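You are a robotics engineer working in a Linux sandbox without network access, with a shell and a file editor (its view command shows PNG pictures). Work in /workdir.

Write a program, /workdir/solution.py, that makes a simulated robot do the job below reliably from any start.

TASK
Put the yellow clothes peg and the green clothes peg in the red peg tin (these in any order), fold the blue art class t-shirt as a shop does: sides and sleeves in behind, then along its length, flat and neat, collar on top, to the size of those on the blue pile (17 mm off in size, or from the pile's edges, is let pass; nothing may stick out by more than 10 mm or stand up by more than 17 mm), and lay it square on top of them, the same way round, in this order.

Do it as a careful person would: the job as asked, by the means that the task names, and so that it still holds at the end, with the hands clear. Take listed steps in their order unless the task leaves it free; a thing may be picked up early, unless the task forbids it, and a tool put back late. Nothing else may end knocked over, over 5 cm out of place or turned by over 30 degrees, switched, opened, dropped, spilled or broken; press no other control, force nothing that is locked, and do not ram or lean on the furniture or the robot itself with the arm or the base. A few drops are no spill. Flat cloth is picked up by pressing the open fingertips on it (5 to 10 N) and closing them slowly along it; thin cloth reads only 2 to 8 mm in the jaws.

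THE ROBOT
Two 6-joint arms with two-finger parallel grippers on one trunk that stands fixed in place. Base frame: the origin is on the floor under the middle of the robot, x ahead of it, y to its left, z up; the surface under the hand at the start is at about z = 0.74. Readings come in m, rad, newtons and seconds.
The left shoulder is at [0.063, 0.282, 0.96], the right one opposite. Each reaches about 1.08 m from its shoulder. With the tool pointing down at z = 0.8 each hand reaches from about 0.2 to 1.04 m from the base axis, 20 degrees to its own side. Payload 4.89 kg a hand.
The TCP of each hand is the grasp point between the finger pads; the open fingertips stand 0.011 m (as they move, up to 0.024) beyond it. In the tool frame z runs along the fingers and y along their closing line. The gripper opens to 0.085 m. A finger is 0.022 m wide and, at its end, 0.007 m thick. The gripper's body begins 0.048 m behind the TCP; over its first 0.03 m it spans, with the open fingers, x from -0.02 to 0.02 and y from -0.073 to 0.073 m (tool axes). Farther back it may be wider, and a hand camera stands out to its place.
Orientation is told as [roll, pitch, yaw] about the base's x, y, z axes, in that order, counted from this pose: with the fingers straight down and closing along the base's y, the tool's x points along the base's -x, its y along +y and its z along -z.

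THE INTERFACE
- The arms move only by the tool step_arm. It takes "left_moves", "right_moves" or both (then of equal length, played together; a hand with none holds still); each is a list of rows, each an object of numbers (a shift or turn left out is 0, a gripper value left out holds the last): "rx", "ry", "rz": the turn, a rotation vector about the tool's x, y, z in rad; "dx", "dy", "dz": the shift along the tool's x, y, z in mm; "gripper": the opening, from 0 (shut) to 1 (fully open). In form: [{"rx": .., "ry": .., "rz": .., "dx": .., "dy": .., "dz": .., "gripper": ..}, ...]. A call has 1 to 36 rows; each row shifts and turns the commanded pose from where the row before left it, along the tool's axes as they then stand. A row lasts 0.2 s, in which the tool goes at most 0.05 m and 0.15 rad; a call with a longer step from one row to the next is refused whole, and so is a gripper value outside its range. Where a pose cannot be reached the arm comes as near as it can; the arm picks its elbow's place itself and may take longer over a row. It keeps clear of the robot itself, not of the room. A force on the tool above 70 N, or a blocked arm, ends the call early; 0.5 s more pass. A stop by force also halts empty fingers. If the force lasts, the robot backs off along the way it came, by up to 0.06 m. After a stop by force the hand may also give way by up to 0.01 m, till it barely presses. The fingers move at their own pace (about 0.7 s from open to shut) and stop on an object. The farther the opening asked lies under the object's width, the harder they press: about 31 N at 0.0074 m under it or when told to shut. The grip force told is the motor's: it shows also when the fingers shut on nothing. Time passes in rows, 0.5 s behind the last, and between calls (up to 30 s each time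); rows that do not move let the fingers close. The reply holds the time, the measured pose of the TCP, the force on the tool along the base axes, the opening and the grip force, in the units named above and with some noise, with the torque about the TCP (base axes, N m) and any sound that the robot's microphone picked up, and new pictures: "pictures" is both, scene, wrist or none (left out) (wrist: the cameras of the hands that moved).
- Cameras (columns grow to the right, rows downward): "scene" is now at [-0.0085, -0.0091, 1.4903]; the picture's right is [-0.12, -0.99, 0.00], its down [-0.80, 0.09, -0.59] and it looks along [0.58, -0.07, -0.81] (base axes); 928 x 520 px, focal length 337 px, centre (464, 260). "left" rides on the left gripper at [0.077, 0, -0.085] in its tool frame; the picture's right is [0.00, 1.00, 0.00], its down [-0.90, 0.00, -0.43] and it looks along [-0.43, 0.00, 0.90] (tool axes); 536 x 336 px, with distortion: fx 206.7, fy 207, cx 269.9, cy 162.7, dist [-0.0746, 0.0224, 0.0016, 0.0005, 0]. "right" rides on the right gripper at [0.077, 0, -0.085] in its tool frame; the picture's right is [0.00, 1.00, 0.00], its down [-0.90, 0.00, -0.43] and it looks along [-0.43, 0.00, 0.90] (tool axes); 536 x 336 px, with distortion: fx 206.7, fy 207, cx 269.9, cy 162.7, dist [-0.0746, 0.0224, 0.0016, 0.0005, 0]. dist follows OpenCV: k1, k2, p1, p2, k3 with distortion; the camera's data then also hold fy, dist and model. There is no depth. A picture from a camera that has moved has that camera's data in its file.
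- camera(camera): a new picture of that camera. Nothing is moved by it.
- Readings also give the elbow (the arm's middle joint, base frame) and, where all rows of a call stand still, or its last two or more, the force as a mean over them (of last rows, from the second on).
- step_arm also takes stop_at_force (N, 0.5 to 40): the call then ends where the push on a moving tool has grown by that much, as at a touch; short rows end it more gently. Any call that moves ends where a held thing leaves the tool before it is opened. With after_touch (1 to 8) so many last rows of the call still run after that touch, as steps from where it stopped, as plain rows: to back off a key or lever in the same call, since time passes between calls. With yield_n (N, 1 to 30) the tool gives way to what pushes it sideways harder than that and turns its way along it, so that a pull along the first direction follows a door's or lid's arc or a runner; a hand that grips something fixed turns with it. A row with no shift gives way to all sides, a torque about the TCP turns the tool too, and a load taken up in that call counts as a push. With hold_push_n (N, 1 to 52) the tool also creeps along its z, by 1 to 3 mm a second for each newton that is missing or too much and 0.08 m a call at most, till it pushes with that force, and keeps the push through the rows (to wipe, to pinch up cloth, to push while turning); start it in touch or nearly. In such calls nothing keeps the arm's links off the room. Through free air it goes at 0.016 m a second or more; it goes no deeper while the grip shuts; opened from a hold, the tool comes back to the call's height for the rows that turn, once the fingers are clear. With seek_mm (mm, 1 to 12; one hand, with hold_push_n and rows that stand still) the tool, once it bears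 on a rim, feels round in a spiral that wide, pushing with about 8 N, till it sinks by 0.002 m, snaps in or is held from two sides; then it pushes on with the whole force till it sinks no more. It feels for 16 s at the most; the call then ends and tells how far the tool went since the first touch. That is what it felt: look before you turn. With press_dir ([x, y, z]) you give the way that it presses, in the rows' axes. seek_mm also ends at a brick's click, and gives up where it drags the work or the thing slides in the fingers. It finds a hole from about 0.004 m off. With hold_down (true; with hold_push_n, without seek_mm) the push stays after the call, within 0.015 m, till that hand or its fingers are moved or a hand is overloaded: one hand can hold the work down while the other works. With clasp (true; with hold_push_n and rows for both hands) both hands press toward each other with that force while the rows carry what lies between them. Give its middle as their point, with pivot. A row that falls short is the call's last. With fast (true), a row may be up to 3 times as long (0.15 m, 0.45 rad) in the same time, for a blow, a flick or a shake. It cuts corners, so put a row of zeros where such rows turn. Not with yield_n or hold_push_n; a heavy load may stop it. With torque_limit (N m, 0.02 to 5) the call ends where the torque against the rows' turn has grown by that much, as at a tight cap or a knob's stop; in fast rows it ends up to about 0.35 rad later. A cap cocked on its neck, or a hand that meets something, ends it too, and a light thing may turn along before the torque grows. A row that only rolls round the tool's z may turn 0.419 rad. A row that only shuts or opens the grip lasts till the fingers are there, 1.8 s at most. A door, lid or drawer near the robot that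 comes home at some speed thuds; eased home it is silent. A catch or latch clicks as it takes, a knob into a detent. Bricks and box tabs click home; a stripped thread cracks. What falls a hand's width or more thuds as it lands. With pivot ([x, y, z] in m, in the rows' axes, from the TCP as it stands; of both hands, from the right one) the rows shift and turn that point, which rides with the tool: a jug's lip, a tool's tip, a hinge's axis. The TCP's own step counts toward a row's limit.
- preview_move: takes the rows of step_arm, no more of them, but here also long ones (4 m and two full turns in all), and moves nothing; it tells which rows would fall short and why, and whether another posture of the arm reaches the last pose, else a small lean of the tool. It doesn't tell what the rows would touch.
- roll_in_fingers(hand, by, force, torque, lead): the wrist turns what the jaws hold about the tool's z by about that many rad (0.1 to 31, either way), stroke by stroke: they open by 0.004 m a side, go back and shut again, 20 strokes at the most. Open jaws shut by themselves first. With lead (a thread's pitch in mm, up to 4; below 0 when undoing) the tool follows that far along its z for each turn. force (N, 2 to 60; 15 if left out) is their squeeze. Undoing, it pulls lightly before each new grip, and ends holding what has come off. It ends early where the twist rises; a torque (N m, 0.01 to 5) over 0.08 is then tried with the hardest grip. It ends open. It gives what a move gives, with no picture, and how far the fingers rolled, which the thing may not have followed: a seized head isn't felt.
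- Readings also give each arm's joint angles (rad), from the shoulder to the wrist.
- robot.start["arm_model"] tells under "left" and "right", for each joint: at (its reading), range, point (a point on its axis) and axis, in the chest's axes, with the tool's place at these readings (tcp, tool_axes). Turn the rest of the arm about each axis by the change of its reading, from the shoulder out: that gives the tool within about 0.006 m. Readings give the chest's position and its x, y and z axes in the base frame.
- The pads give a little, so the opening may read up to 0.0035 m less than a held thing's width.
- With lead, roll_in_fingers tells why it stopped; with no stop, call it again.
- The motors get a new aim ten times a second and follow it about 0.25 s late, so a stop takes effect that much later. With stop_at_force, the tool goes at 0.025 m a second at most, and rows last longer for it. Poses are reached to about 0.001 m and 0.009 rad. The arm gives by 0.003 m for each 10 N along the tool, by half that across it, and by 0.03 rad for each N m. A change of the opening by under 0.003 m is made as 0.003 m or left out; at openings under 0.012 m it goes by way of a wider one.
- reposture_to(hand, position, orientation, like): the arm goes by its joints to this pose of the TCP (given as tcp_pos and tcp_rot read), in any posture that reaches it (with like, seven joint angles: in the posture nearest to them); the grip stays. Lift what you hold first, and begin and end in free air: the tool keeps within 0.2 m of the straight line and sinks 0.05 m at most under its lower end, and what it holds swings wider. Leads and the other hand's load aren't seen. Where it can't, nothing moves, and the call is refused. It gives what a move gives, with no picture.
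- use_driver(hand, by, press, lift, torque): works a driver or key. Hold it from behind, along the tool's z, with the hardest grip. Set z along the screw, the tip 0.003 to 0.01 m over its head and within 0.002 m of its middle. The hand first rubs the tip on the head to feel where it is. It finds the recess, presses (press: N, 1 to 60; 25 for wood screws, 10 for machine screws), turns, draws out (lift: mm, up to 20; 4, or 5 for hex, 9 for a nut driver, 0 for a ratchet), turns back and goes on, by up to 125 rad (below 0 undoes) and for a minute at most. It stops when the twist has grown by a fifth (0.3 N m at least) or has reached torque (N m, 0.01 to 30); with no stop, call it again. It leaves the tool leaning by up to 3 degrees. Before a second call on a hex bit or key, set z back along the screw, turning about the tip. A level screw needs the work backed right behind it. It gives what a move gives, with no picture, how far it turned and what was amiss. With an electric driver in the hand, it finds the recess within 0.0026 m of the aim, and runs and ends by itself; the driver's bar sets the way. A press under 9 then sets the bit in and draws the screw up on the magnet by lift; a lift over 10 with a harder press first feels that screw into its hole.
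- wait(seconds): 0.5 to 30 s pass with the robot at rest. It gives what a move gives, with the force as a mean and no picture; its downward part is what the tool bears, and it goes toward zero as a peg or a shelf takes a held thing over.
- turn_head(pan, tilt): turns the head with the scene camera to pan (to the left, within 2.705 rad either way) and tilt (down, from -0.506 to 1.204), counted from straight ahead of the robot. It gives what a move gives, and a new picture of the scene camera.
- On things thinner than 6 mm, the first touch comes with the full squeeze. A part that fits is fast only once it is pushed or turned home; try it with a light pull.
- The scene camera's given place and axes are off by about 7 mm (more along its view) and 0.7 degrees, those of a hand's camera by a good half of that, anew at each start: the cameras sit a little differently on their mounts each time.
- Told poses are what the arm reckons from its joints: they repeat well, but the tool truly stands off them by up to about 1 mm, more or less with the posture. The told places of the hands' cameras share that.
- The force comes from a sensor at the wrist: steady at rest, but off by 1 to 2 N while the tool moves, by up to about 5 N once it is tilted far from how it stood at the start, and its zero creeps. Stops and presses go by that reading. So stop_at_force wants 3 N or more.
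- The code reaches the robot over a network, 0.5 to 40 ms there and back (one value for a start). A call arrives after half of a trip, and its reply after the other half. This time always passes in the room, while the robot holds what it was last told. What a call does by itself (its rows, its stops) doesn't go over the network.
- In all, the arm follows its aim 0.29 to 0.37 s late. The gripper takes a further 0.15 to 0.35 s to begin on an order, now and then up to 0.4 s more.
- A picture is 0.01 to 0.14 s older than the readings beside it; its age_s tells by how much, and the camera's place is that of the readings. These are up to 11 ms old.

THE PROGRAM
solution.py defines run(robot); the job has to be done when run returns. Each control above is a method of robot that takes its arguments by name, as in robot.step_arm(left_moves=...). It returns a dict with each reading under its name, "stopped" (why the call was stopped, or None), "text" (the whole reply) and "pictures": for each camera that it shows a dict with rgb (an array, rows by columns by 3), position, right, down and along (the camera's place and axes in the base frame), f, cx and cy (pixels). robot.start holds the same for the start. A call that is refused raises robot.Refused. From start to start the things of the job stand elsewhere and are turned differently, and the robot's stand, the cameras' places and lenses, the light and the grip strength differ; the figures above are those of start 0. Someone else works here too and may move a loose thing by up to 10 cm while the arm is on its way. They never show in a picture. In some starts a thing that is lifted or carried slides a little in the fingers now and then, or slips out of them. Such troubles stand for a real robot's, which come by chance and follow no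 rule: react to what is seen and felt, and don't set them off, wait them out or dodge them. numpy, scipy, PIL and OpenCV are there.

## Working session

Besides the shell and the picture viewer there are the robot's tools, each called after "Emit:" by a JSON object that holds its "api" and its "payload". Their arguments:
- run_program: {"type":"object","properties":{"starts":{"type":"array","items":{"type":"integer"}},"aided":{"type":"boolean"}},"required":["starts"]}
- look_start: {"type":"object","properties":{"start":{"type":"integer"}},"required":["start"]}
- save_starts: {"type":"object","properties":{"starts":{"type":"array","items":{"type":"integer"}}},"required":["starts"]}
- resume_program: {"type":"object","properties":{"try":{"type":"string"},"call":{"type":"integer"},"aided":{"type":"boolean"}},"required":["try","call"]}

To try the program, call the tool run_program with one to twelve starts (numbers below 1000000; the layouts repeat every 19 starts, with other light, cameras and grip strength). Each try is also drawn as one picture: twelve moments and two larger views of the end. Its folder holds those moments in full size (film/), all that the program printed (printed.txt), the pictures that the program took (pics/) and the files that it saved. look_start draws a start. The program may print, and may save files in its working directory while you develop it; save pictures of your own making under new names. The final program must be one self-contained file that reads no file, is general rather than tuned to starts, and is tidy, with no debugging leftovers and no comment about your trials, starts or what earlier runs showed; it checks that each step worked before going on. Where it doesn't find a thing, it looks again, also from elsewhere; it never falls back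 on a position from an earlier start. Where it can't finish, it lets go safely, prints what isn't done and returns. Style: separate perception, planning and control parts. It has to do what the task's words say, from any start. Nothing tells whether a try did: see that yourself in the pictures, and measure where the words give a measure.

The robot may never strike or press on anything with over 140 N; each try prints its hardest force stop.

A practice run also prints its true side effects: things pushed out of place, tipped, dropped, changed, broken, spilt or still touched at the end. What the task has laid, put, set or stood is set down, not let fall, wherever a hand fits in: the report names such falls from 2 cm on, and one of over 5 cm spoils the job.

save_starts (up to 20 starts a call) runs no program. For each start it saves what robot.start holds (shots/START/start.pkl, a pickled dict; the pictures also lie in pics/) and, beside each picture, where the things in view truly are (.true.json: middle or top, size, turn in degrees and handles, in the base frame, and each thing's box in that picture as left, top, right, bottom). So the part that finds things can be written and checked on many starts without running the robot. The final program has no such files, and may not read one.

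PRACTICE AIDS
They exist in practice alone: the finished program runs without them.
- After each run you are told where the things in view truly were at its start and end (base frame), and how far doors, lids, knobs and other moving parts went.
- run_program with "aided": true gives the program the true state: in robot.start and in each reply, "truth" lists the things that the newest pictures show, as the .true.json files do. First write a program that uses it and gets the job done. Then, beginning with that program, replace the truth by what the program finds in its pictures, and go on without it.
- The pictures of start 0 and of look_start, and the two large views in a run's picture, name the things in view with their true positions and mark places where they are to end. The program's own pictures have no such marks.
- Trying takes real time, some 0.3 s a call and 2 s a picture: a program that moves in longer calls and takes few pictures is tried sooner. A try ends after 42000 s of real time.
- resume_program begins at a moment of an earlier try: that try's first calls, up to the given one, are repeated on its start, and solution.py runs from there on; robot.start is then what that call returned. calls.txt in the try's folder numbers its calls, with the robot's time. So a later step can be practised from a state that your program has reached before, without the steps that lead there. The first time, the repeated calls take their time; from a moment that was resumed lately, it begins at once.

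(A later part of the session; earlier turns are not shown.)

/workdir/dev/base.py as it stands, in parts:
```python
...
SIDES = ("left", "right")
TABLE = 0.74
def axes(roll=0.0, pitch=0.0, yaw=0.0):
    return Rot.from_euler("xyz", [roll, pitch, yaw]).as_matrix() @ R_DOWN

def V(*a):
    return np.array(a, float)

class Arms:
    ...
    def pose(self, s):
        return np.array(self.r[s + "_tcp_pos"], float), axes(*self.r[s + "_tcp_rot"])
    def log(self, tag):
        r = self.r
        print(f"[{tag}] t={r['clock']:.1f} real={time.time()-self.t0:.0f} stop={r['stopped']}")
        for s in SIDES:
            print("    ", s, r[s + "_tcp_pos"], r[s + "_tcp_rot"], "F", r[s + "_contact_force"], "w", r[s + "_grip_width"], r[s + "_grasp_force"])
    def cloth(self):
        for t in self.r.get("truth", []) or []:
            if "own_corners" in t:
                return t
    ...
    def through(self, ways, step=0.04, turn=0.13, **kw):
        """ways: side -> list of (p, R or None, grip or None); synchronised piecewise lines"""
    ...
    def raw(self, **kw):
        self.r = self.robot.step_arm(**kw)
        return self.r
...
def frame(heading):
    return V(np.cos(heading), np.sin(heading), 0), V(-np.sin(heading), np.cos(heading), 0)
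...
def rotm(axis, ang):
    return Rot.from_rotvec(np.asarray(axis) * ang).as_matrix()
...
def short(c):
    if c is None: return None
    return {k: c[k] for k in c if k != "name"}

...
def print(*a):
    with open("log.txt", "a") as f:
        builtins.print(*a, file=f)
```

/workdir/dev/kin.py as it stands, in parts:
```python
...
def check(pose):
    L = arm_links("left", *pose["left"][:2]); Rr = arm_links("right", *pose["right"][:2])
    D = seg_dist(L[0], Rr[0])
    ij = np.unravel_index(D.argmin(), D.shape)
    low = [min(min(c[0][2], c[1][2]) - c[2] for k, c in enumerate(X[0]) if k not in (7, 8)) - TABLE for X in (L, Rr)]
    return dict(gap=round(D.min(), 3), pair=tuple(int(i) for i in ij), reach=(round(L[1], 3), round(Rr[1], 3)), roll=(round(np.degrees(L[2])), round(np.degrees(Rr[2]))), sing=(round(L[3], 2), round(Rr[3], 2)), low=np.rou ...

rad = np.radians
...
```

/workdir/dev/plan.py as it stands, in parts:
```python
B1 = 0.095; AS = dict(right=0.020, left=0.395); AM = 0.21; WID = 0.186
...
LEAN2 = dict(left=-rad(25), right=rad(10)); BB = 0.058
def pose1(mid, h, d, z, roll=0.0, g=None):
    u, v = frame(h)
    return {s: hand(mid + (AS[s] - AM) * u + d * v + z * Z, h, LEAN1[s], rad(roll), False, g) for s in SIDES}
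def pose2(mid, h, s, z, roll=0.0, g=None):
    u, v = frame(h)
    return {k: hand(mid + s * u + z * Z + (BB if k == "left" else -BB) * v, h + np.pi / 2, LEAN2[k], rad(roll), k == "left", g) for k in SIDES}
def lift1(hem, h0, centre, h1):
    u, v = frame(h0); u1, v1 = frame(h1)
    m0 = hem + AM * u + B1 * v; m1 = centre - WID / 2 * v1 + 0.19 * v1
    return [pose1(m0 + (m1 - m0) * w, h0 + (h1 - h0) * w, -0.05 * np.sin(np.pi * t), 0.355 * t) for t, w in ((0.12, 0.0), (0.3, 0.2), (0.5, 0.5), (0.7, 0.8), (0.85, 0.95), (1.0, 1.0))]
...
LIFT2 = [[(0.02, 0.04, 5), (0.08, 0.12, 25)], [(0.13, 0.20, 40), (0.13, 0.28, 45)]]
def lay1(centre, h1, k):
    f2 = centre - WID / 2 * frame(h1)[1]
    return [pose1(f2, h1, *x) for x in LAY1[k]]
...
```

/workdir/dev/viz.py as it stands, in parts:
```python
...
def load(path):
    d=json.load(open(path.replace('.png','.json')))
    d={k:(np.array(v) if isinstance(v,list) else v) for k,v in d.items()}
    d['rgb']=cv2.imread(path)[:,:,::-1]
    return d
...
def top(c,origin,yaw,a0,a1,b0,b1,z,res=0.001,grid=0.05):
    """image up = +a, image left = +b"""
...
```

View /workdir/view/a.png

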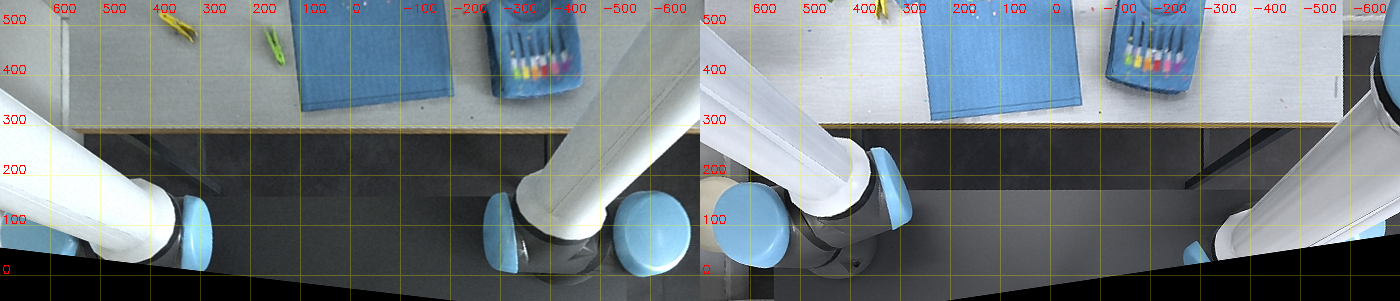

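Emit:
{"api": "save_starts", "payload": {"starts": [32,51,70,89,108,127,146,165,184,203,222,241]}}

```text
shots/32: start.pkl, pics/000_scene.true.json, pics/000_right.true.json, pics/000_left.true.json
shots/51: start.pkl, pics/000_scene.true.json, pics/000_right.true.json, pics/000_left.true.json
shots/70: start.pkl, pics/000_scene.true.json, pics/000_right.true.json, pics/000_left.true.json
shots/89: start.pkl, pics/000_scene.true.json, pics/000_right.true.json, pics/000_left.true.json
shots/108: start.pkl, pics/000_scene.true.json, pics/000_right.true.json, pics/000_left.true.json
shots/127: start.pkl, pics/000_scene.true.json, pics/000_right.true.json, pics/000_left.true.json
shots/146: start.pkl, pics/000_scene.true.json, pics/000_right.true.json, pics/000_left.true.json
shots/165: start.pkl, pics/000_scene.true.json, pics/000_right.true.json, pics/000_left.true.json
shots/184: start.pkl, pics/000_scene.true.json, pics/000_right.true.json, pics/000_left.true.json
shots/203: start.pkl, pics/000_scene.true.json, pics/000_right.true.json, pics/000_left.true.json
shots/222: start.pkl, pics/000_scene.true.json, pics/000_right.true.json, pics/000_left.true.json
shots/241: start.pkl, pics/000_scene.true.json, pics/000_right.true.json, pics/000_left.true.json
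```

```bash
cd /workdir; python3 - <<'E'
import pickle, json
for s in [13,32, 51, 70, 89, 108, 127, 146, 165, 184, 203, 222, 241]:
    d=pickle.load(open(f'shots/{s}/start.pkl','rb'))
    t=json.load(open(f'shots/{s}/pics/000_scene.true.json'))['things']
    print(s,d['left_tcp_pos'],d['pictures']['scene']['f'],d['pictures']['left']['f'],d['pictures']['left']['rgb'].shape,[x['centre'][:2] for x in t if 'centre' in x])
E
```

```text
13 [0.5649, 0.3668, 1.0763] 333.1 206.7 (336, 536, 3) [[0.618, 0.427], [0.777, 0.455], [0.767, 0.151], [0.618, -0.23], [0.63, -0.224], [0.86, -0.245]]
32 [0.4808, 0.3581, 1.055] 337.2 206.7 (336, 536, 3) [[0.618, 0.427], [0.777, 0.455], [0.767, 0.151], [0.618, -0.23], [0.63, -0.224], [0.86, -0.245]]
51 [0.6045, 0.5252, 1.0612] 356.7 206.7 (336, 536, 3) [[0.618, 0.427], [0.777, 0.455], [0.767, 0.151], [0.618, -0.23], [0.63, -0.224], [0.86, -0.245]]
70 [0.5973, 0.5251, 1.0056] 431.8 206.7 (336, 536, 3) [[0.618, 0.427], [0.777, 0.455], [0.767, 0.151], [0.618, -0.23], [0.63, -0.224], [0.86, -0.245]]
89 [0.6516, 0.4209, 1.056] 407.6 206.7 (336, 536, 3) [[0.618, 0.427], [0.776, 0.456], [0.767, 0.152], [0.618, -0.23], [0.63, -0.223], [0.86, -0.245]]
108 [0.497, 0.4511, 1.0176] 314.9 206.7 (336, 536, 3) [[0.618, 0.427], [0.777, 0.455], [0.767, 0.151], [0.618, -0.23], [0.63, -0.224], [0.86, -0.245]]
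127 [0.5365, 0.395, 0.9819] 370.4 206.7 (336, 536, 3) [[0.618, 0.427], [0.777, 0.455], [0.767, 0.151], [0.618, -0.23], [0.63, -0.224], [0.86, -0.245]]
146 [0.644, 0.4313, 1.0459] 407.5 206.7 (336, 536, 3) [[0.618, 0.427], [0.777, 0.455], [0.767, 0.151], [0.618, -0.23], [0.63, -0.224], [0.86, -0.245]]
165 [0.517, 0.3973, 0.9802] 361.7 206.7 (336, 536, 3) [[0.618, 0.427], [0.777, 0.455], [0.767, 0.151], [0.618, -0.23], [0.63, -0.224], [0.86, -0.245]]
184 [0.6487, 0.4298, 0.9936] 313.3 206.7 (336, 536, 3) [[0.618, 0.427], [0.776, 0.456], [0.767, 0.152], [0.618, -0.23], [0.63, -0.223], [0.86, -0.245]]
203 [0.6168, 0.4282, 1.0201] 348.9 206.7 (336, 536, 3) [[0.618, 0.427], [0.777, 0.455], [0.767, 0.151], [0.618, -0.23], [0.63, -0.224], [0.86, -0.245]]
222 [0.475, 0.3637, 0.9737] 360.3 206.7 (336, 536, 3) [[0.618, 0.427], [0.777, 0.455], [0.767, 0.151], [0.618, -0.23], [0.63, -0.224]]
241 [0.3439, 0.6914, 1.0013] 340.3 206.7 (336, 536, 3) [[0.618, 0.427], [0.777, 0.455], [0.767, 0.151], [0.618, -0.23], [0.63, -0.224]]
```

```bash
cd /workdir; cat > dev/harness.py <<'E'

class Exp:
    def __init__(self, robot, variants):
        self.A = A = Arms(robot); self.robot = robot
        f = robot.start["pictures"]["scene"]["f"]
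        self.P = variants.get(KEYS.get(round(f, 1)), {})
        print("variant", KEYS.get(round(f, 1)), self.P)
        c = A.cloth()
        oc = np.array(c["own_corners"]); self.hem = (oc[0] + oc[1]) / 2; self.hem[2] = TABLE
        self.h0 = np.arctan2(*(np.array(c["neck"]) - self.hem)[[1, 0]])
        for t in robot.start["truth"]:
            if t["name"].startswith("folded") and t["centre"][2] > 0.76: self.pile = V(*t["centre"][:2], 0.782); self.hp = rad(t["yaw"] + 90)
            if t["name"] == "peg tin": self.edge = t["top"][0] - 0.39
        print("pile", self.pile.tolist(), self.hp)
    def thr(self, ps, tag, **kw):
        A = self.A
        A.through({s: [p[s] for p in ps] for s in SIDES}, **kw)
        A.log(tag)
        print("   err", {s: np.round((A.pose(s)[0] - ps[-1][s][0]) * 1000, 1).tolist() for s in SIDES}, short(A.cloth()))
        if A.r["stopped"] or "short" in A.r["text"]: print("TROUBLE", tag, [l for l in A.r["text"].split("\n") if "row" in l])
        self.save(tag)
    def save(self, tag):
        import json
        for c, p in (self.A.r.get("pictures") or {}).items():
            cv2.imwrite(f"z_{tag}_{c}.png", np.ascontiguousarray(p["rgb"][:, :, ::-1]))
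            json.dump({k: (v.tolist() if hasattr(v, "tolist") else v) for k, v in p.items() if k != "rgb"}, open(f"z_{tag}_{c}.json", "w"))
    def pinch(self, op, tag, force=7, n=3):
        A = self.A
        A.raw(left_moves=[{}] * 2, right_moves=[{}] * 2, hold_push_n=force); A.log("push")
        g = [dict(gripper=op / 0.085 * (1 - i / n)) for i in range(1, n + 1)]
        A.raw(left_moves=g, right_moves=g, hold_push_n=force, pictures="wrist"); A.log(tag); self.save(tag)
    def rel(self, tag, o, h):
        c = self.A.cloth(); u, v = frame(h)
        f = lambda q: " ".join("(%d,%d,%d)" % (1000 * (p - o) @ u, 1000 * (p - o) @ v, 1000 * (p - o)[2]) for p in np.array(q))
        print("REL", tag, "corners", f(c["corners"]), "own", f(c["own_corners"]), "neck", f([c["neck"]]), "mid", f([c["centre"]]), "top %d" % (1000 * (c["top_z"] - o[2])))
E
python3 - <<'E' > dev/keys.py
import pickle,glob
K={}
for p in glob.glob('shots/*/start.pkl'):
    s=int(p.split('/')[1])
    if s>18: K[round(pickle.load(open(p,'rb'))['pictures']['scene']['f'],1)]=s
print('KEYS =',K)
E
cat > dev/e6.py <<'E'
VAR = {32:{}, 51:dict(BB=0.042,lean=(25,25)), 70:dict(BB=0.072), 89:dict(extra=20), 108:dict(taper=1), 127:dict(peel=0.0), 146:dict(op=0.065), 165:dict(spread=0.005), 184:dict(peel=-1.0), 203:dict(D=1)}
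def run(robot):
    global BB
    X = Exp(robot, VAR); A=X.A; P=X.P; thr=X.thr
    hem,h0,pile,hp = X.hem,X.h0,X.pile,X.hp; u,v=frame(h0)
    centre,h1 = V(0.7316,0.157,TABLE), rad(40); u1,v1=frame(h1)
    mid0 = hem+AM*u+B1*v; OP=0.034
    def tp(ps, dv=0, dz=0, vv=v):
        if not P.get("taper"): return ps
        return [dict(right=p["right"], left=(p["left"][0]+dv*vv+dz*Z,)+p["left"][1:]) for p in ps]
    thr(tp([pose1(mid0,h0,0,0.10,g=OP), pose1(mid0,h0,0,0.015)],-0.01), "over")
    thr(tp([pose1(mid0,h0,0,0.002)],-0.01), "near", step=0.007)
    X.pinch(OP,"pinch1")
    thr(lift1(hem,h0,centre,h1), "lift", step=0.04)
    thr(tp(lay1(centre,h1,0),0,-0.018), "lay0", step=0.025)
    thr(tp(lay1(centre,h1,1),-0.01,-0.01,v1)+tp(lay1(centre,h1,2),-0.018,0,v1), "lay2", step=0.022)
    f2=centre-WID/2*v1
    thr(tp([pose1(f2,h1,0.176,0.014,54,0.016)]*2+[pose1(f2,h1,0.205,0.018,54), pose1(f2,h1,0.23,0.09,30), pose1(f2,h1,0.20,0.22,0)],-0.018,0,v1), "away", step=0.035, pictures="both")
    X.rel("strip",centre,h1)
    c=A.cloth(); q=np.array(c["corners"]); a=(q-centre)@u1; b=(q-centre)@v1
    a0=np.sort(a)[:2].mean(); OP=P.get("op",0.040); BB=P.get("BB",0.058)
    ll,lr=P.get("lean",(25,10)); LEAN2.update(left=-rad(ll),right=rad(lr))
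    mid=centre+(a0+(0.38 if P.get("D") else 0.207))*u1+b.mean()*v1
    r0=15 if P.get("D") else 0
    thr([pose2(mid,h1,0,0.15,g=OP), pose2(mid,h1,0,0.03)], "over2")
    thr([pose2(mid,h1,0,0.004)], "near2", step=0.009)
    X.pinch(OP,"pinch2")
    up,vp=frame(hp)
    def carry(m0,m1,r0,r1,n=8):
        thr([pose2(m0+(m1-m0)*i/n,h1+(hp-h1)*i/n,0,0,r0+(r1-r0)*i/n) for i in range(1,n+1)], "carried", step=0.04, pictures="both")
        X.rel("hang",m1,hp)
    if P.get("D"):
        thr([pose2(mid,h1,*x) for x in ((-0.02,0.04,0),(-0.15,0.18,20),(-0.28,0.32,40),(-0.30,0.44,50))], "lift2", step=0.035, pictures="both")
        carry(mid-0.30*u1+0.44*Z, pile+0.10*up+0.40*Z,50,50)
        thr([pose2(pile,hp,*x) for x in ((0.08,0.355,50),(-0.02,0.27,40),(-0.125,0.175,20))], "put1", step=0.025, pictures="both")
        thr([pose2(pile,hp,*x) for x in ((-0.07,0.16,10),(-0.01,0.11,0),(0.035,0.05,0),(0.055,0.014,0))], "put2", step=0.022, pictures="both")
        thr([pose2(pile,hp,0.055,0.012,0,0.02),pose2(pile,hp,0.057,0.012,0,0.045),pose2(pile,hp,0.06,0.012,0,0.06),pose2(pile,hp,0.06,0.012,0,0.06),pose2(pile,hp,0.06,0.15,0)], "away2", step=0.03)
    else:
        BB += P.get("spread",0)
        e=P.get("extra",0); pe=P.get("peel",1.0)
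        ps=[]
        for k,(s,z,r) in enumerate(LIFT2[0]+LIFT2[1]):
            w=min(1,k/2); LEAN2.update(left=-rad(ll+e*w),right=rad(lr+e*w))
            ps.append(pose2(mid,h1,s*pe,z,min(r,40)*max(pe,0)))
        thr(ps, "lift2", step=0.028, pictures="both")
        carry(mid+0.13*pe*u1+0.28*Z, pile+0.095*up+0.235*Z, 40*max(pe,0), 40)
        thr([pose2(pile,hp,*x) for x in ((0.085,0.21,40),(0.05,0.18,36),(0.0,0.13,28))], "put1", step=0.022, pictures="both")
        ps=[pose2(pile,hp,-0.055,0.07,20)]
        LEAN2.update(left=-rad(ll),right=rad(lr))
        d=(OP-0.04)/2
        thr(ps+[pose2(pile,hp,-0.095+d,0.010,12)], "put2", step=0.022, pictures="both")
        thr([pose2(pile,hp,-0.105+d,0.012,12,0.028)]*2+[pose2(pile,hp,-0.14,0.018,12), pose2(pile,hp,-0.14,0.12,5)], "away2", step=0.02)
    A.through(dict(left=[(pile+V(-0.0,0.33,0.2),axes(),0.085),(pile+V(0,0.27,0.09),axes(-rad(50),0,0)@rotm(Z,-np.pi/2),0.085)], right=[(pile+V(-0.03,-0.02,0.2),axes(0,0,hp+0.7),0.085),(pile+V(0.0,0,0.2),axes(0,0,hp),0.085)]), pictures="both"); A.log("end"); X.save("end")
    X.rel("final",pile,hp)
E
cat > /tmp/t.py <<'E'
exec(open('dev/base.py').read().split('import builtins')[0]); exec(open('dev/kin.py').read())
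np.set_printoptions(precision=3,suppress=True,legacy='1.25')
pile=V(0.618,-0.23,0.782)
for R in (axes(-rad(50),0,0)@rotm(Z,-np.pi/2),axes(-rad(50),0,0)@rotm(Z,np.pi/2)):
    print(R[:,0],R[:,2],check(dict(left=(pile+V(0,0.27,0.09),R),right=(pile+V(0.0,0,0.2),axes()))))
E
python3 /tmp/t.py
```

```text
[-0.    -0.643  0.766] [ 0.    -0.766 -0.643] {'gap': 0.207, 'pair': (9, 7), 'reach': (0.337, 0.274), 'roll': (99, -6), 'sing': (0.65, 1.0), 'low': [0.148, 0.16]}
[-0.     0.643 -0.766] [ 0.    -0.766 -0.643] {'gap': 0.247, 'pair': (8, 7), 'reach': (0.337, 0.274), 'roll': (-81, -6), 'sing': (0.65, 1.0), 'low': [0.109, 0.16]}
```

```bash
cd /workdir; sed -i 's/(pile+V(0,0.27,0.09),axes(-rad(50),0,0)@rotm(Z,-np.pi\/2),0.085)/(pile+V(0,0.17,0.075),axes(-rad(50),0,0)@rotm(Z,np.pi\/2),0.085)/' dev/e6.py; cat dev/base.py dev/kin.py dev/plan.py dev/keys.py dev/harness.py dev/e6.py > solution.py; python3 -m py_compile solution.py
```

```text
(no output)
```

Emit:
{"api": "run_program", "payload": {"starts": [32,51,70,89,108,127,146,165,184,203], "aided": true}}

```text
start 32: the program ran to its end; ended at 62 s after 18 calls; force stops 0; side effects: none; picture: runs/008_start32/film.png
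truly, at the start (base frame, m): yellow clothes peg middle [0.618, 0.427, 0.748], turned -30.0 degrees; peg tin top [0.86, -0.245, 0.744], turned -90.0 degrees; green clothes peg middle [0.777, 0.455, 0.748], turned -95.0 degrees; blue art class t-shirt middle [0.767, 0.151, 0.742], its own corners (two of the hem, then the upper outer ends) [[0.526, 0.303, 0.742], [0.546, -0.029, 0.742], [0.897, -0.093, 0.743], [0.866, 0.41, 0.743]], the middle of its top edge [0.97, 0.164, 0.742], 100% lying open; folded blue t-shirt middle [0.618, -0.23, 0.771], turned -86.0 degrees; folded blue t-shirt middle [0.63, -0.224, 0.75], turned -89.0 degrees; red peg tin middle [0.86, -0.245, 0.757], turned -90.0 degrees
truly, at the end (base frame, m): yellow clothes peg middle [0.618, 0.427, 0.748], turned -30.0 degrees; peg tin top [0.86, -0.245, 0.744], turned -90.0 degrees; blue art class t-shirt middle [0.589, -0.233, 0.794], its own corners (two of the hem, then the upper outer ends) [[0.67, -0.194, 0.787], [0.677, -0.269, 0.791], [0.643, -0.22, 0.786], [0.66, -0.226, 0.792]], the middle of its top edge [0.703, -0.225, 0.783], 31% lying open; folded blue t-shirt middle [0.616, -0.23, 0.771], turned -86.0 degrees; folded blue t-shirt middle [0.628, -0.223, 0.75], turned -89.0 degrees; red peg tin middle [0.86, -0.245, 0.757], turned -90.0 degrees

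start 51: the program ran to its end; ended at 63 s after 18 calls; force stops 0; side effects: none; picture: runs/008_start51/film.png
truly, at the start (base frame, m): yellow clothes peg middle [0.618, 0.427, 0.748], turned -30.0 degrees; peg tin top [0.86, -0.245, 0.744], turned -90.0 degrees; green clothes peg middle [0.777, 0.455, 0.748], turned -95.0 degrees; blue art class t-shirt middle [0.767, 0.151, 0.742], its own corners (two of the hem, then the upper outer ends) [[0.526, 0.303, 0.742], [0.546, -0.029, 0.742], [0.897, -0.093, 0.743], [0.866, 0.41, 0.743]], the middle of its top edge [0.97, 0.164, 0.742], 100% lying open; folded blue t-shirt middle [0.618, -0.23, 0.771], turned -86.0 degrees; folded blue t-shirt middle [0.63, -0.224, 0.75], turned -89.0 degrees; red peg tin middle [0.86, -0.245, 0.757], turned -90.0 degrees
truly, at the end (base frame, m): yellow clothes peg middle [0.618, 0.427, 0.748], turned -30.0 degrees; peg tin top [0.86, -0.245, 0.744], turned -90.0 degrees; blue art class t-shirt middle [0.598, -0.233, 0.795], its own corners (two of the hem, then the upper outer ends) [[0.685, -0.159, 0.788], [0.68, -0.261, 0.786], [0.639, -0.211, 0.787], [0.659, -0.24, 0.798]], the middle of its top edge [0.709, -0.227, 0.783], 30% lying open; folded blue t-shirt middle [0.618, -0.23, 0.771], turned -86.0 degrees; folded blue t-shirt middle [0.63, -0.224, 0.75], turned -89.0 degrees; red peg tin middle [0.86, -0.245, 0.757], turned -90.0 degrees

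start 70: the program ran to its end; ended at 63 s after 18 calls; force stops 0; side effects: none; picture: runs/008_start70/film.png
truly, at the start (base frame, m): yellow clothes peg middle [0.618, 0.427, 0.748], turned -30.0 degrees; peg tin top [0.86, -0.245, 0.744], turned -90.0 degrees; green clothes peg middle [0.777, 0.455, 0.748], turned -95.0 degrees; blue art class t-shirt middle [0.767, 0.151, 0.742], its own corners (two of the hem, then the upper outer ends) [[0.526, 0.303, 0.742], [0.546, -0.029, 0.742], [0.897, -0.093, 0.743], [0.866, 0.41, 0.743]], the middle of its top edge [0.97, 0.164, 0.742], 100% lying open; folded blue t-shirt middle [0.618, -0.23, 0.771], turned -86.0 degrees; folded blue t-shirt middle [0.63, -0.224, 0.75], turned -89.0 degrees; red peg tin middle [0.86, -0.245, 0.757], turned -90.0 degrees
truly, at the end (base frame, m): yellow clothes peg middle [0.618, 0.427, 0.748], turned -30.0 degrees; peg tin top [0.86, -0.245, 0.744], turned -90.0 degrees; blue art class t-shirt middle [0.598, -0.228, 0.796], its own corners (two of the hem, then the upper outer ends) [[0.675, -0.178, 0.785], [0.669, -0.259, 0.79], [0.638, -0.218, 0.787], [0.675, -0.209, 0.783]], the middle of its top edge [0.714, -0.226, 0.783], 31% lying open; folded blue t-shirt middle [0.618, -0.23, 0.771], turned -86.0 degrees; folded blue t-shirt middle [0.63, -0.224, 0.75], turned -89.0 degrees; red peg tin middle [0.86, -0.245, 0.757], turned -90.0 degrees

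start 89: the program ran to its end; ended at 63 s after 18 calls; force stops 0; side effects: none; picture: runs/008_start89/film.png
truly, at the start (base frame, m): yellow clothes peg middle [0.618, 0.427, 0.748], turned -30.0 degrees; peg tin top [0.86, -0.245, 0.744], turned -90.0 degrees; green clothes peg middle [0.776, 0.456, 0.748], turned -95.0 degrees; blue art class t-shirt middle [0.767, 0.152, 0.742], its own corners (two of the hem, then the upper outer ends) [[0.526, 0.304, 0.742], [0.546, -0.029, 0.742], [0.897, -0.093, 0.743], [0.866, 0.411, 0.743]], the middle of its top edge [0.97, 0.164, 0.742], 100% lying open; folded blue t-shirt middle [0.618, -0.23, 0.771], turned -86.0 degrees; folded blue t-shirt middle [0.63, -0.223, 0.75], turned -89.0 degrees; red peg tin middle [0.86, -0.245, 0.757], turned -90.0 degrees
truly, at the end (base frame, m): yellow clothes peg middle [0.618, 0.427, 0.748], turned -30.0 degrees; peg tin top [0.86, -0.245, 0.744], turned -90.0 degrees; blue art class t-shirt middle [0.591, -0.23, 0.796], its own corners (two of the hem, then the upper outer ends) [[0.678, -0.159, 0.787], [0.659, -0.254, 0.786], [0.631, -0.196, 0.795], [0.658, -0.236, 0.796]], the middle of its top edge [0.7, -0.227, 0.783], 29% lying open; folded blue t-shirt middle [0.618, -0.23, 0.771], turned -86.0 degrees; folded blue t-shirt middle [0.63, -0.223, 0.75], turned -89.0 degrees; red peg tin middle [0.86, -0.245, 0.757], turned -90.0 degrees

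start 108: the program ran to its end; ended at 64 s after 18 calls; force stops 0; side effects: none; picture: runs/008_start108/film.png
truly, at the start (base frame, m): yellow clothes peg middle [0.618, 0.427, 0.748], turned -30.0 degrees; peg tin top [0.86, -0.245, 0.744], turned -90.0 degrees; green clothes peg middle [0.777, 0.455, 0.748], turned -95.0 degrees; blue art class t-shirt middle [0.767, 0.151, 0.742], its own corners (two of the hem, then the upper outer ends) [[0.526, 0.303, 0.742], [0.546, -0.029, 0.742], [0.897, -0.093, 0.743], [0.866, 0.41, 0.743]], the middle of its top edge [0.97, 0.164, 0.742], 100% lying open; folded blue t-shirt middle [0.618, -0.23, 0.771], turned -86.0 degrees; folded blue t-shirt middle [0.63, -0.224, 0.75], turned -89.0 degrees; red peg tin middle [0.86, -0.245, 0.757], turned -90.0 degrees
truly, at the end (base frame, m): yellow clothes peg middle [0.618, 0.427, 0.748], turned -30.0 degrees; peg tin top [0.86, -0.245, 0.744], turned -90.0 degrees; blue art class t-shirt middle [0.597, -0.231, 0.794], its own corners (two of the hem, then the upper outer ends) [[0.691, -0.133, 0.781], [0.691, -0.293, 0.788], [0.641, -0.208, 0.788], [0.67, -0.226, 0.786]], the middle of its top edge [0.701, -0.243, 0.783], 30% lying open; folded blue t-shirt middle [0.618, -0.23, 0.771], turned -86.0 degrees; folded blue t-shirt middle [0.63, -0.224, 0.75], turned -89.0 degrees; red peg tin middle [0.86, -0.245, 0.757], turned -90.0 degrees

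start 127: the program ran to its end; ended at 56 s after 18 calls; force stops 0; side effects: none; picture: runs/008_start127/film.png
truly, at the start (base frame, m): yellow clothes peg middle [0.618, 0.427, 0.748], turned -30.0 degrees; peg tin top [0.86, -0.245, 0.744], turned -90.0 degrees; green clothes peg middle [0.777, 0.455, 0.748], turned -95.0 degrees; blue art class t-shirt middle [0.767, 0.151, 0.742], its own corners (two of the hem, then the upper outer ends) [[0.526, 0.303, 0.742], [0.546, -0.029, 0.742], [0.897, -0.093, 0.743], [0.866, 0.41, 0.743]], the middle of its top edge [0.97, 0.164, 0.742], 100% lying open; folded blue t-shirt middle [0.618, -0.23, 0.771], turned -86.0 degrees; folded blue t-shirt middle [0.63, -0.224, 0.75], turned -89.0 degrees; red peg tin middle [0.86, -0.245, 0.757], turned -90.0 degrees
truly, at the end (base frame, m): yellow clothes peg middle [0.618, 0.427, 0.748], turned -30.0 degrees; peg tin top [0.86, -0.245, 0.744], turned -90.0 degrees; blue art class t-shirt middle [0.591, -0.232, 0.794], its own corners (two of the hem, then the upper outer ends) [[0.674, -0.183, 0.8], [0.681, -0.276, 0.787], [0.645, -0.216, 0.79], [0.66, -0.229, 0.792]], the middle of its top edge [0.701, -0.228, 0.783], 30% lying open; folded blue t-shirt middle [0.618, -0.23, 0.771], turned -86.0 degrees; folded blue t-shirt middle [0.63, -0.224, 0.75], turned -89.0 degrees; red peg tin middle [0.86, -0.245, 0.757], turned -90.0 degrees

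start 146: the program ran to its end; ended at 58 s after 18 calls; force stops 0; side effects: none; picture: runs/008_start146/film.png
truly, at the start (base frame, m): yellow clothes peg middle [0.618, 0.427, 0.748], turned -30.0 degrees; peg tin top [0.86, -0.245, 0.744], turned -90.0 degrees; green clothes peg middle [0.777, 0.455, 0.748], turned -95.0 degrees; blue art class t-shirt middle [0.767, 0.151, 0.742], its own corners (two of the hem, then the upper outer ends) [[0.526, 0.303, 0.742], [0.546, -0.029, 0.742], [0.897, -0.093, 0.743], [0.866, 0.41, 0.743]], the middle of its top edge [0.97, 0.164, 0.742], 100% lying open; folded blue t-shirt middle [0.618, -0.23, 0.771], turned -86.0 degrees; folded blue t-shirt middle [0.63, -0.224, 0.75], turned -89.0 degrees; red peg tin middle [0.86, -0.245, 0.757], turned -90.0 degrees
truly, at the end (base frame, m): yellow clothes peg middle [0.618, 0.427, 0.748], turned -30.0 degrees; peg tin top [0.86, -0.245, 0.744], turned -90.0 degrees; blue art class t-shirt middle [0.569, -0.239, 0.793], its own corners (two of the hem, then the upper outer ends) [[0.647, -0.203, 0.787], [0.65, -0.259, 0.789], [0.626, -0.231, 0.787], [0.638, -0.258, 0.796]], the middle of its top edge [0.685, -0.24, 0.783], 30% lying open; folded blue t-shirt middle [0.614, -0.234, 0.771], turned -89.0 degrees; folded blue t-shirt middle [0.625, -0.23, 0.75], turned -92.0 degrees; red peg tin middle [0.86, -0.245, 0.757], turned -90.0 degrees

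start 165: the program ran to its end; ended at 63 s after 18 calls; force stops 0; side effects: none; picture: runs/008_start165/film.png
truly, at the start (base frame, m): yellow clothes peg middle [0.618, 0.427, 0.748], turned -30.0 degrees; peg tin top [0.86, -0.245, 0.744], turned -90.0 degrees; green clothes peg middle [0.777, 0.455, 0.748], turned -95.0 degrees; blue art class t-shirt middle [0.767, 0.151, 0.742], its own corners (two of the hem, then the upper outer ends) [[0.526, 0.303, 0.742], [0.546, -0.029, 0.742], [0.897, -0.093, 0.743], [0.866, 0.41, 0.743]], the middle of its top edge [0.97, 0.164, 0.742], 100% lying open; folded blue t-shirt middle [0.618, -0.23, 0.771], turned -86.0 degrees; folded blue t-shirt middle [0.63, -0.224, 0.75], turned -89.0 degrees; red peg tin middle [0.86, -0.245, 0.757], turned -90.0 degrees
truly, at the end (base frame, m): yellow clothes peg middle [0.618, 0.427, 0.748], turned -30.0 degrees; peg tin top [0.86, -0.245, 0.744], turned -90.0 degrees; blue art class t-shirt middle [0.585, -0.235, 0.794], its own corners (two of the hem, then the upper outer ends) [[0.679, -0.174, 0.789], [0.671, -0.279, 0.787], [0.628, -0.22, 0.787], [0.647, -0.235, 0.79]], the middle of its top edge [0.7, -0.231, 0.783], 31% lying open; folded blue t-shirt middle [0.615, -0.233, 0.771], turned -88.0 degrees; folded blue t-shirt middle [0.625, -0.229, 0.75], turned -91.0 degrees; red peg tin middle [0.86, -0.245, 0.757], turned -90.0 degrees

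start 184: the program ran to its end; ended at 58 s after 18 calls; force stops 0; side effects: none; picture: runs/008_start184/film.png
truly, at the start (base frame, m): yellow clothes peg middle [0.618, 0.427, 0.748], turned -30.0 degrees; peg tin top [0.86, -0.245, 0.744], turned -90.0 degrees; green clothes peg middle [0.776, 0.456, 0.748], turned -95.0 degrees; blue art class t-shirt middle [0.767, 0.152, 0.742], its own corners (two of the hem, then the upper outer ends) [[0.526, 0.304, 0.742], [0.546, -0.029, 0.742], [0.897, -0.093, 0.743], [0.866, 0.411, 0.743]], the middle of its top edge [0.97, 0.164, 0.742], 100% lying open; folded blue t-shirt middle [0.618, -0.23, 0.771], turned -86.0 degrees; folded blue t-shirt middle [0.63, -0.223, 0.75], turned -89.0 degrees; red peg tin middle [0.86, -0.245, 0.757], turned -90.0 degrees
truly, at the end (base frame, m): yellow clothes peg middle [0.618, 0.427, 0.748], turned -30.0 degrees; peg tin top [0.86, -0.245, 0.744], turned -90.0 degrees; blue art class t-shirt middle [0.599, -0.229, 0.795], its own corners (two of the hem, then the upper outer ends) [[0.662, -0.131, 0.774], [0.683, -0.269, 0.786], [0.644, -0.218, 0.786], [0.676, -0.214, 0.787]], the middle of its top edge [0.708, -0.234, 0.783], 31% lying open; folded blue t-shirt middle [0.618, -0.23, 0.771], turned -86.0 degrees; folded blue t-shirt middle [0.63, -0.223, 0.75], turned -89.0 degrees; red peg tin middle [0.86, -0.245, 0.757], turned -90.0 degrees

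start 203: the program ran to its end; ended at 53 s after 18 calls; force stops 0; side effects: none; picture: runs/008_start203/film.png
truly, at the start (base frame, m): yellow clothes peg middle [0.618, 0.427, 0.748], turned -30.0 degrees; peg tin top [0.86, -0.245, 0.744], turned -90.0 degrees; green clothes peg middle [0.777, 0.455, 0.748], turned -95.0 degrees; blue art class t-shirt middle [0.767, 0.151, 0.742], its own corners (two of the hem, then the upper outer ends) [[0.526, 0.303, 0.742], [0.546, -0.029, 0.742], [0.897, -0.093, 0.743], [0.866, 0.41, 0.743]], the middle of its top edge [0.97, 0.164, 0.742], 100% lying open; folded blue t-shirt middle [0.618, -0.23, 0.771], turned -86.0 degrees; folded blue t-shirt middle [0.63, -0.224, 0.75], turned -89.0 degrees; red peg tin middle [0.86, -0.245, 0.757], turned -90.0 degrees
truly, at the end (base frame, m): yellow clothes peg middle [0.618, 0.427, 0.748], turned -30.0 degrees; peg tin top [0.86, -0.245, 0.744], turned -90.0 degrees; blue art class t-shirt middle [0.751, 0.17, 0.747], its own corners (two of the hem, then the upper outer ends) [[0.555, 0.043, 0.742], [0.605, -0.011, 0.742], [0.799, 0.288, 0.741], [0.854, 0.216, 0.745]], the middle of its top edge [0.905, 0.293, 0.742], 54% lying open; folded blue t-shirt middle [0.618, -0.23, 0.771], turned -86.0 degrees; folded blue t-shirt middle [0.63, -0.224, 0.75], turned -89.0 degrees; red peg tin middle [0.86, -0.245, 0.757], turned -90.0 degrees
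```

```bash
cd /workdir; cat > dev/rep.py <<'E'
import sys,glob,re; sys.path.insert(0,'dev')
from viz import *
run=sys.argv[1]; mode=sys.argv[2] if len(sys.argv)>2 else 'top'
dirs=sorted(glob.glob(f'runs/{run}_start*'),key=lambda d:int(d.split('start')[1]))
ims=[]
for d in dirs:
    L=open(d+'/log.txt').read().split('\n')
    if mode=='text':
        for l in L:
            if l.startswith(('variant','TROUBLE')) or (l.startswith('REL') and l.split()[1] in sys.argv[3:]): print(l[:230])
        print('  ',[l for l in L if l.startswith('[')][-1]); continue
    pl=[l for l in L if l.startswith('pile')][0]; m=re.findall(r'-?\d+\.\d+(?:e-?\d+)?',pl); o=(float(m[0]),float(m[1])); hp=float(m[3])
    try:
        im=top(load(d+'/z_end_right.png'),o,hp,-0.16,0.14,-0.14,0.14,0.798,0.0008,0)[:375,:350].copy()
    except Exception as e: print(d,e); continue
    f=lambda a,b:(int((0.14-b)/0.0008),int((0.14-a)/0.0008))
    cv2.rectangle(im,f(0.1145,0.0945),f(-0.1145,-0.0945),(0,255,255),1)
    cv2.putText(im,L[0][8:60],(3,14),0,0.45,(0,0,255),1)
    s=cv2.imread(d+'/z_end_left.png')[30:150,130:410][::-1,::-1]
    ims.append(np.vstack([im,cv2.resize(s,(350,150),interpolation=cv2.INTER_CUBIC)]))
if ims:
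    n=5 if len(ims)<=10 else 6
    n=min(n,len(ims))
    while len(ims)%n: ims.append(np.zeros_like(ims[0]))
    cv2.imwrite('view/a.png',np.vstack([np.hstack(ims[i:i+n]) for i in range(0,len(ims),n)]))
E
python3 dev/rep.py 008 text strip final; python3 dev/rep.py 008
```

```text
variant 32 {}
REL strip corners (-206,92,16) (-207,-95,4) (215,-89,8) (204,88,1) own (-211,30,2) (-208,-26,1) (135,65,1) (131,-25,4) neck (219,-1,2) mid (21,0,7) top 23
REL final corners (-125,88,10) (-131,-80,22) (68,-110,2) (59,114,-3) own (54,32,5) (56,-43,9) (25,8,4) (42,1,10) neck (85,0,1) mid (-29,0,12) top 32
   [end] t=62.0 real=1194 stop=None
variant 51 {'BB': 0.042, 'lean': (25, 25)}
REL strip corners (-204,89,15) (-203,-99,5) (218,-88,8) (206,89,1) own (-208,27,2) (-205,-29,1) (135,65,1) (136,-25,5) neck (221,0,2) mid (24,0,7) top 24
REL final corners (-121,76,24) (-114,-89,19) (86,-103,8) (75,101,19) own (71,66,6) (59,-35,4) (22,17,5) (40,-12,16) neck (90,-3,1) mid (-20,-1,13) top 38
   [end] t=63.1 real=1197 stop=None
variant 70 {'BB': 0.072}
REL strip corners (-204,91,12) (-203,-96,6) (217,-86,10) (204,97,4) own (-206,27,2) (-203,-26,1) (134,59,1) (135,-31,5) neck (222,2,2) mid (24,2,7) top 26
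REL final corners (-114,83,7) (-111,-87,11) (87,-102,6) (77,112,-7) own (60,47,3) (48,-32,8) (20,10,5) (58,16,1) neck (96,-2,1) mid (-19,3,14) top 39
   [end] t=62.7 real=1253 stop=None
variant 89 {'extra': 20}
REL strip corners (-205,90,15) (-204,-96,2) (218,-88,10) (205,87,1) own (-210,27,2) (-205,-27,1) (136,61,1) (136,-35,4) neck (221,-2,2) mid (23,-1,7) top 22
REL final corners (-121,80,16) (-131,-82,14) (76,-101,7) (67,104,1) own (64,66,5) (39,-26,4) (15,33,13) (39,-8,14) neck (82,-2,1) mid (-26,1,14) top 34
   [end] t=63.1 real=1232 stop=None
variant 108 {'taper': 1}
REL strip corners (-205,92,15) (-204,-106,2) (235,-64,6) (212,73,1) own (-211,30,2) (-209,-47,2) (126,63,1) (127,-77,7) neck (218,-13,2) mid (19,-5,7) top 22
REL final corners (-117,77,13) (-128,-85,11) (71,-109,17) (70,112,9) own (79,91,-1) (68,-67,6) (24,20,6) (52,0,4) neck (81,-18,1) mid (-21,0,12) top 35
   [end] t=63.8 real=1326 stop=None
variant 127 {'peel': 0.0}
REL strip corners (-204,89,16) (-204,-96,2) (220,-86,11) (205,92,1) own (-208,28,2) (-203,-27,1) (136,60,1) (133,-26,5) neck (222,1,2) mid (24,0,7) top 25
TROUBLE lift2 ['right hand out of reach, approached as far as the arm can: row 9 (row 9: joint 3 at its end (1 is at the shoulder); short by 0.019 m and 0.0 rad)']
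REL final corners (-120,90,22) (-126,-88,14) (71,-112,8) (58,119,1) own (59,42,18) (59,-50,5) (27,12,8) (41,-1,10) neck (82,-3,1) mid (-27,0,12) top 33
   [end] t=56.4 real=1057 stop=None
variant 146 {'op': 0.065}
REL strip corners (-205,90,14) (-205,-99,6) (218,-90,11) (204,86,1) own (-210,26,2) (-205,-28,1) (138,60,1) (132,-32,5) neck (221,-4,2) mid (23,-2,7) top 23
REL final corners (-142,88,11) (-154,-78,10) (47,-118,-4) (53,95,1) own (30,24,5) (29,-31,7) (7,-1,5) (17,-29,14) neck (66,-14,1) mid (-49,-5,11) top 32
   [end] t=58.4 real=1316 stop=None
variant 165 {'spread': 0.005}
REL strip corners (-205,91,16) (-206,-95,4) (217,-87,11) (205,90,1) own (-209,31,2) (-205,-26,1) (134,60,1) (134,-28,5) neck (220,0,2) mid (22,0,7) top 23
REL final corners (-126,90,10) (-135,-88,24) (64,-114,3) (74,94,4) own (64,51,7) (49,-52,5) (10,9,5) (28,-7,8) neck (81,-6,1) mid (-33,-2,12) top 32
   [end] t=63.1 real=1182 stop=None
variant 184 {'peel': -1.0}
REL strip corners (-205,91,16) (-204,-96,5) (219,-86,11) (204,92,1) own (-209,29,2) (-204,-26,1) (136,60,1) (136,-28,4) neck (222,1,2) mid (23,0,7) top 22
REL final corners (-107,89,15) (-124,-81,5) (71,-118,0) (67,117,13) own (50,95,-8) (62,-43,4) (26,10,4) (58,11,5) neck (89,-10,1) mid (-18,2,13) top 41
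   [end] t=57.7 real=1109 stop=None
variant 203 {'D': 1}
REL strip corners (-204,89,13) (-199,-105,2) (220,-81,17) (207,86,1) own (-208,26,2) (-204,-47,2) (135,57,1) (131,-33,5) neck (220,-7,2) mid (23,-2,7) top 24
TROUBLE over2 ['right hand out of reach, approached as far as the arm can: row 8 (row 8: joint 3 at its end (1 is at the shoulder); short by 0.019 m and 0.07 rad)']
TROUBLE near2 ['right hand out of reach, approached as far as the arm can: row 2 (row 2: joint 3 at its end (1 is at the shoulder); short by 0.01 m and 0.017 rad)']
TROUBLE lift2 ['right hand out of reach, approached as far as the arm can: row 1 (row 1: joint 3 at its end (1 is at the shoulder); short by 0.023 m and 0.07 rad)']
REL final corners (-78,330,-29) (41,175,-40) (366,441,-25) (257,570,-41) own (-43,276,-40) (2,219,-40) (216,504,-41) (266,428,-37) neck (322,501,-40) mid (160,389,-35) top -18
   [end] t=53.4 real=714 stop=None
```

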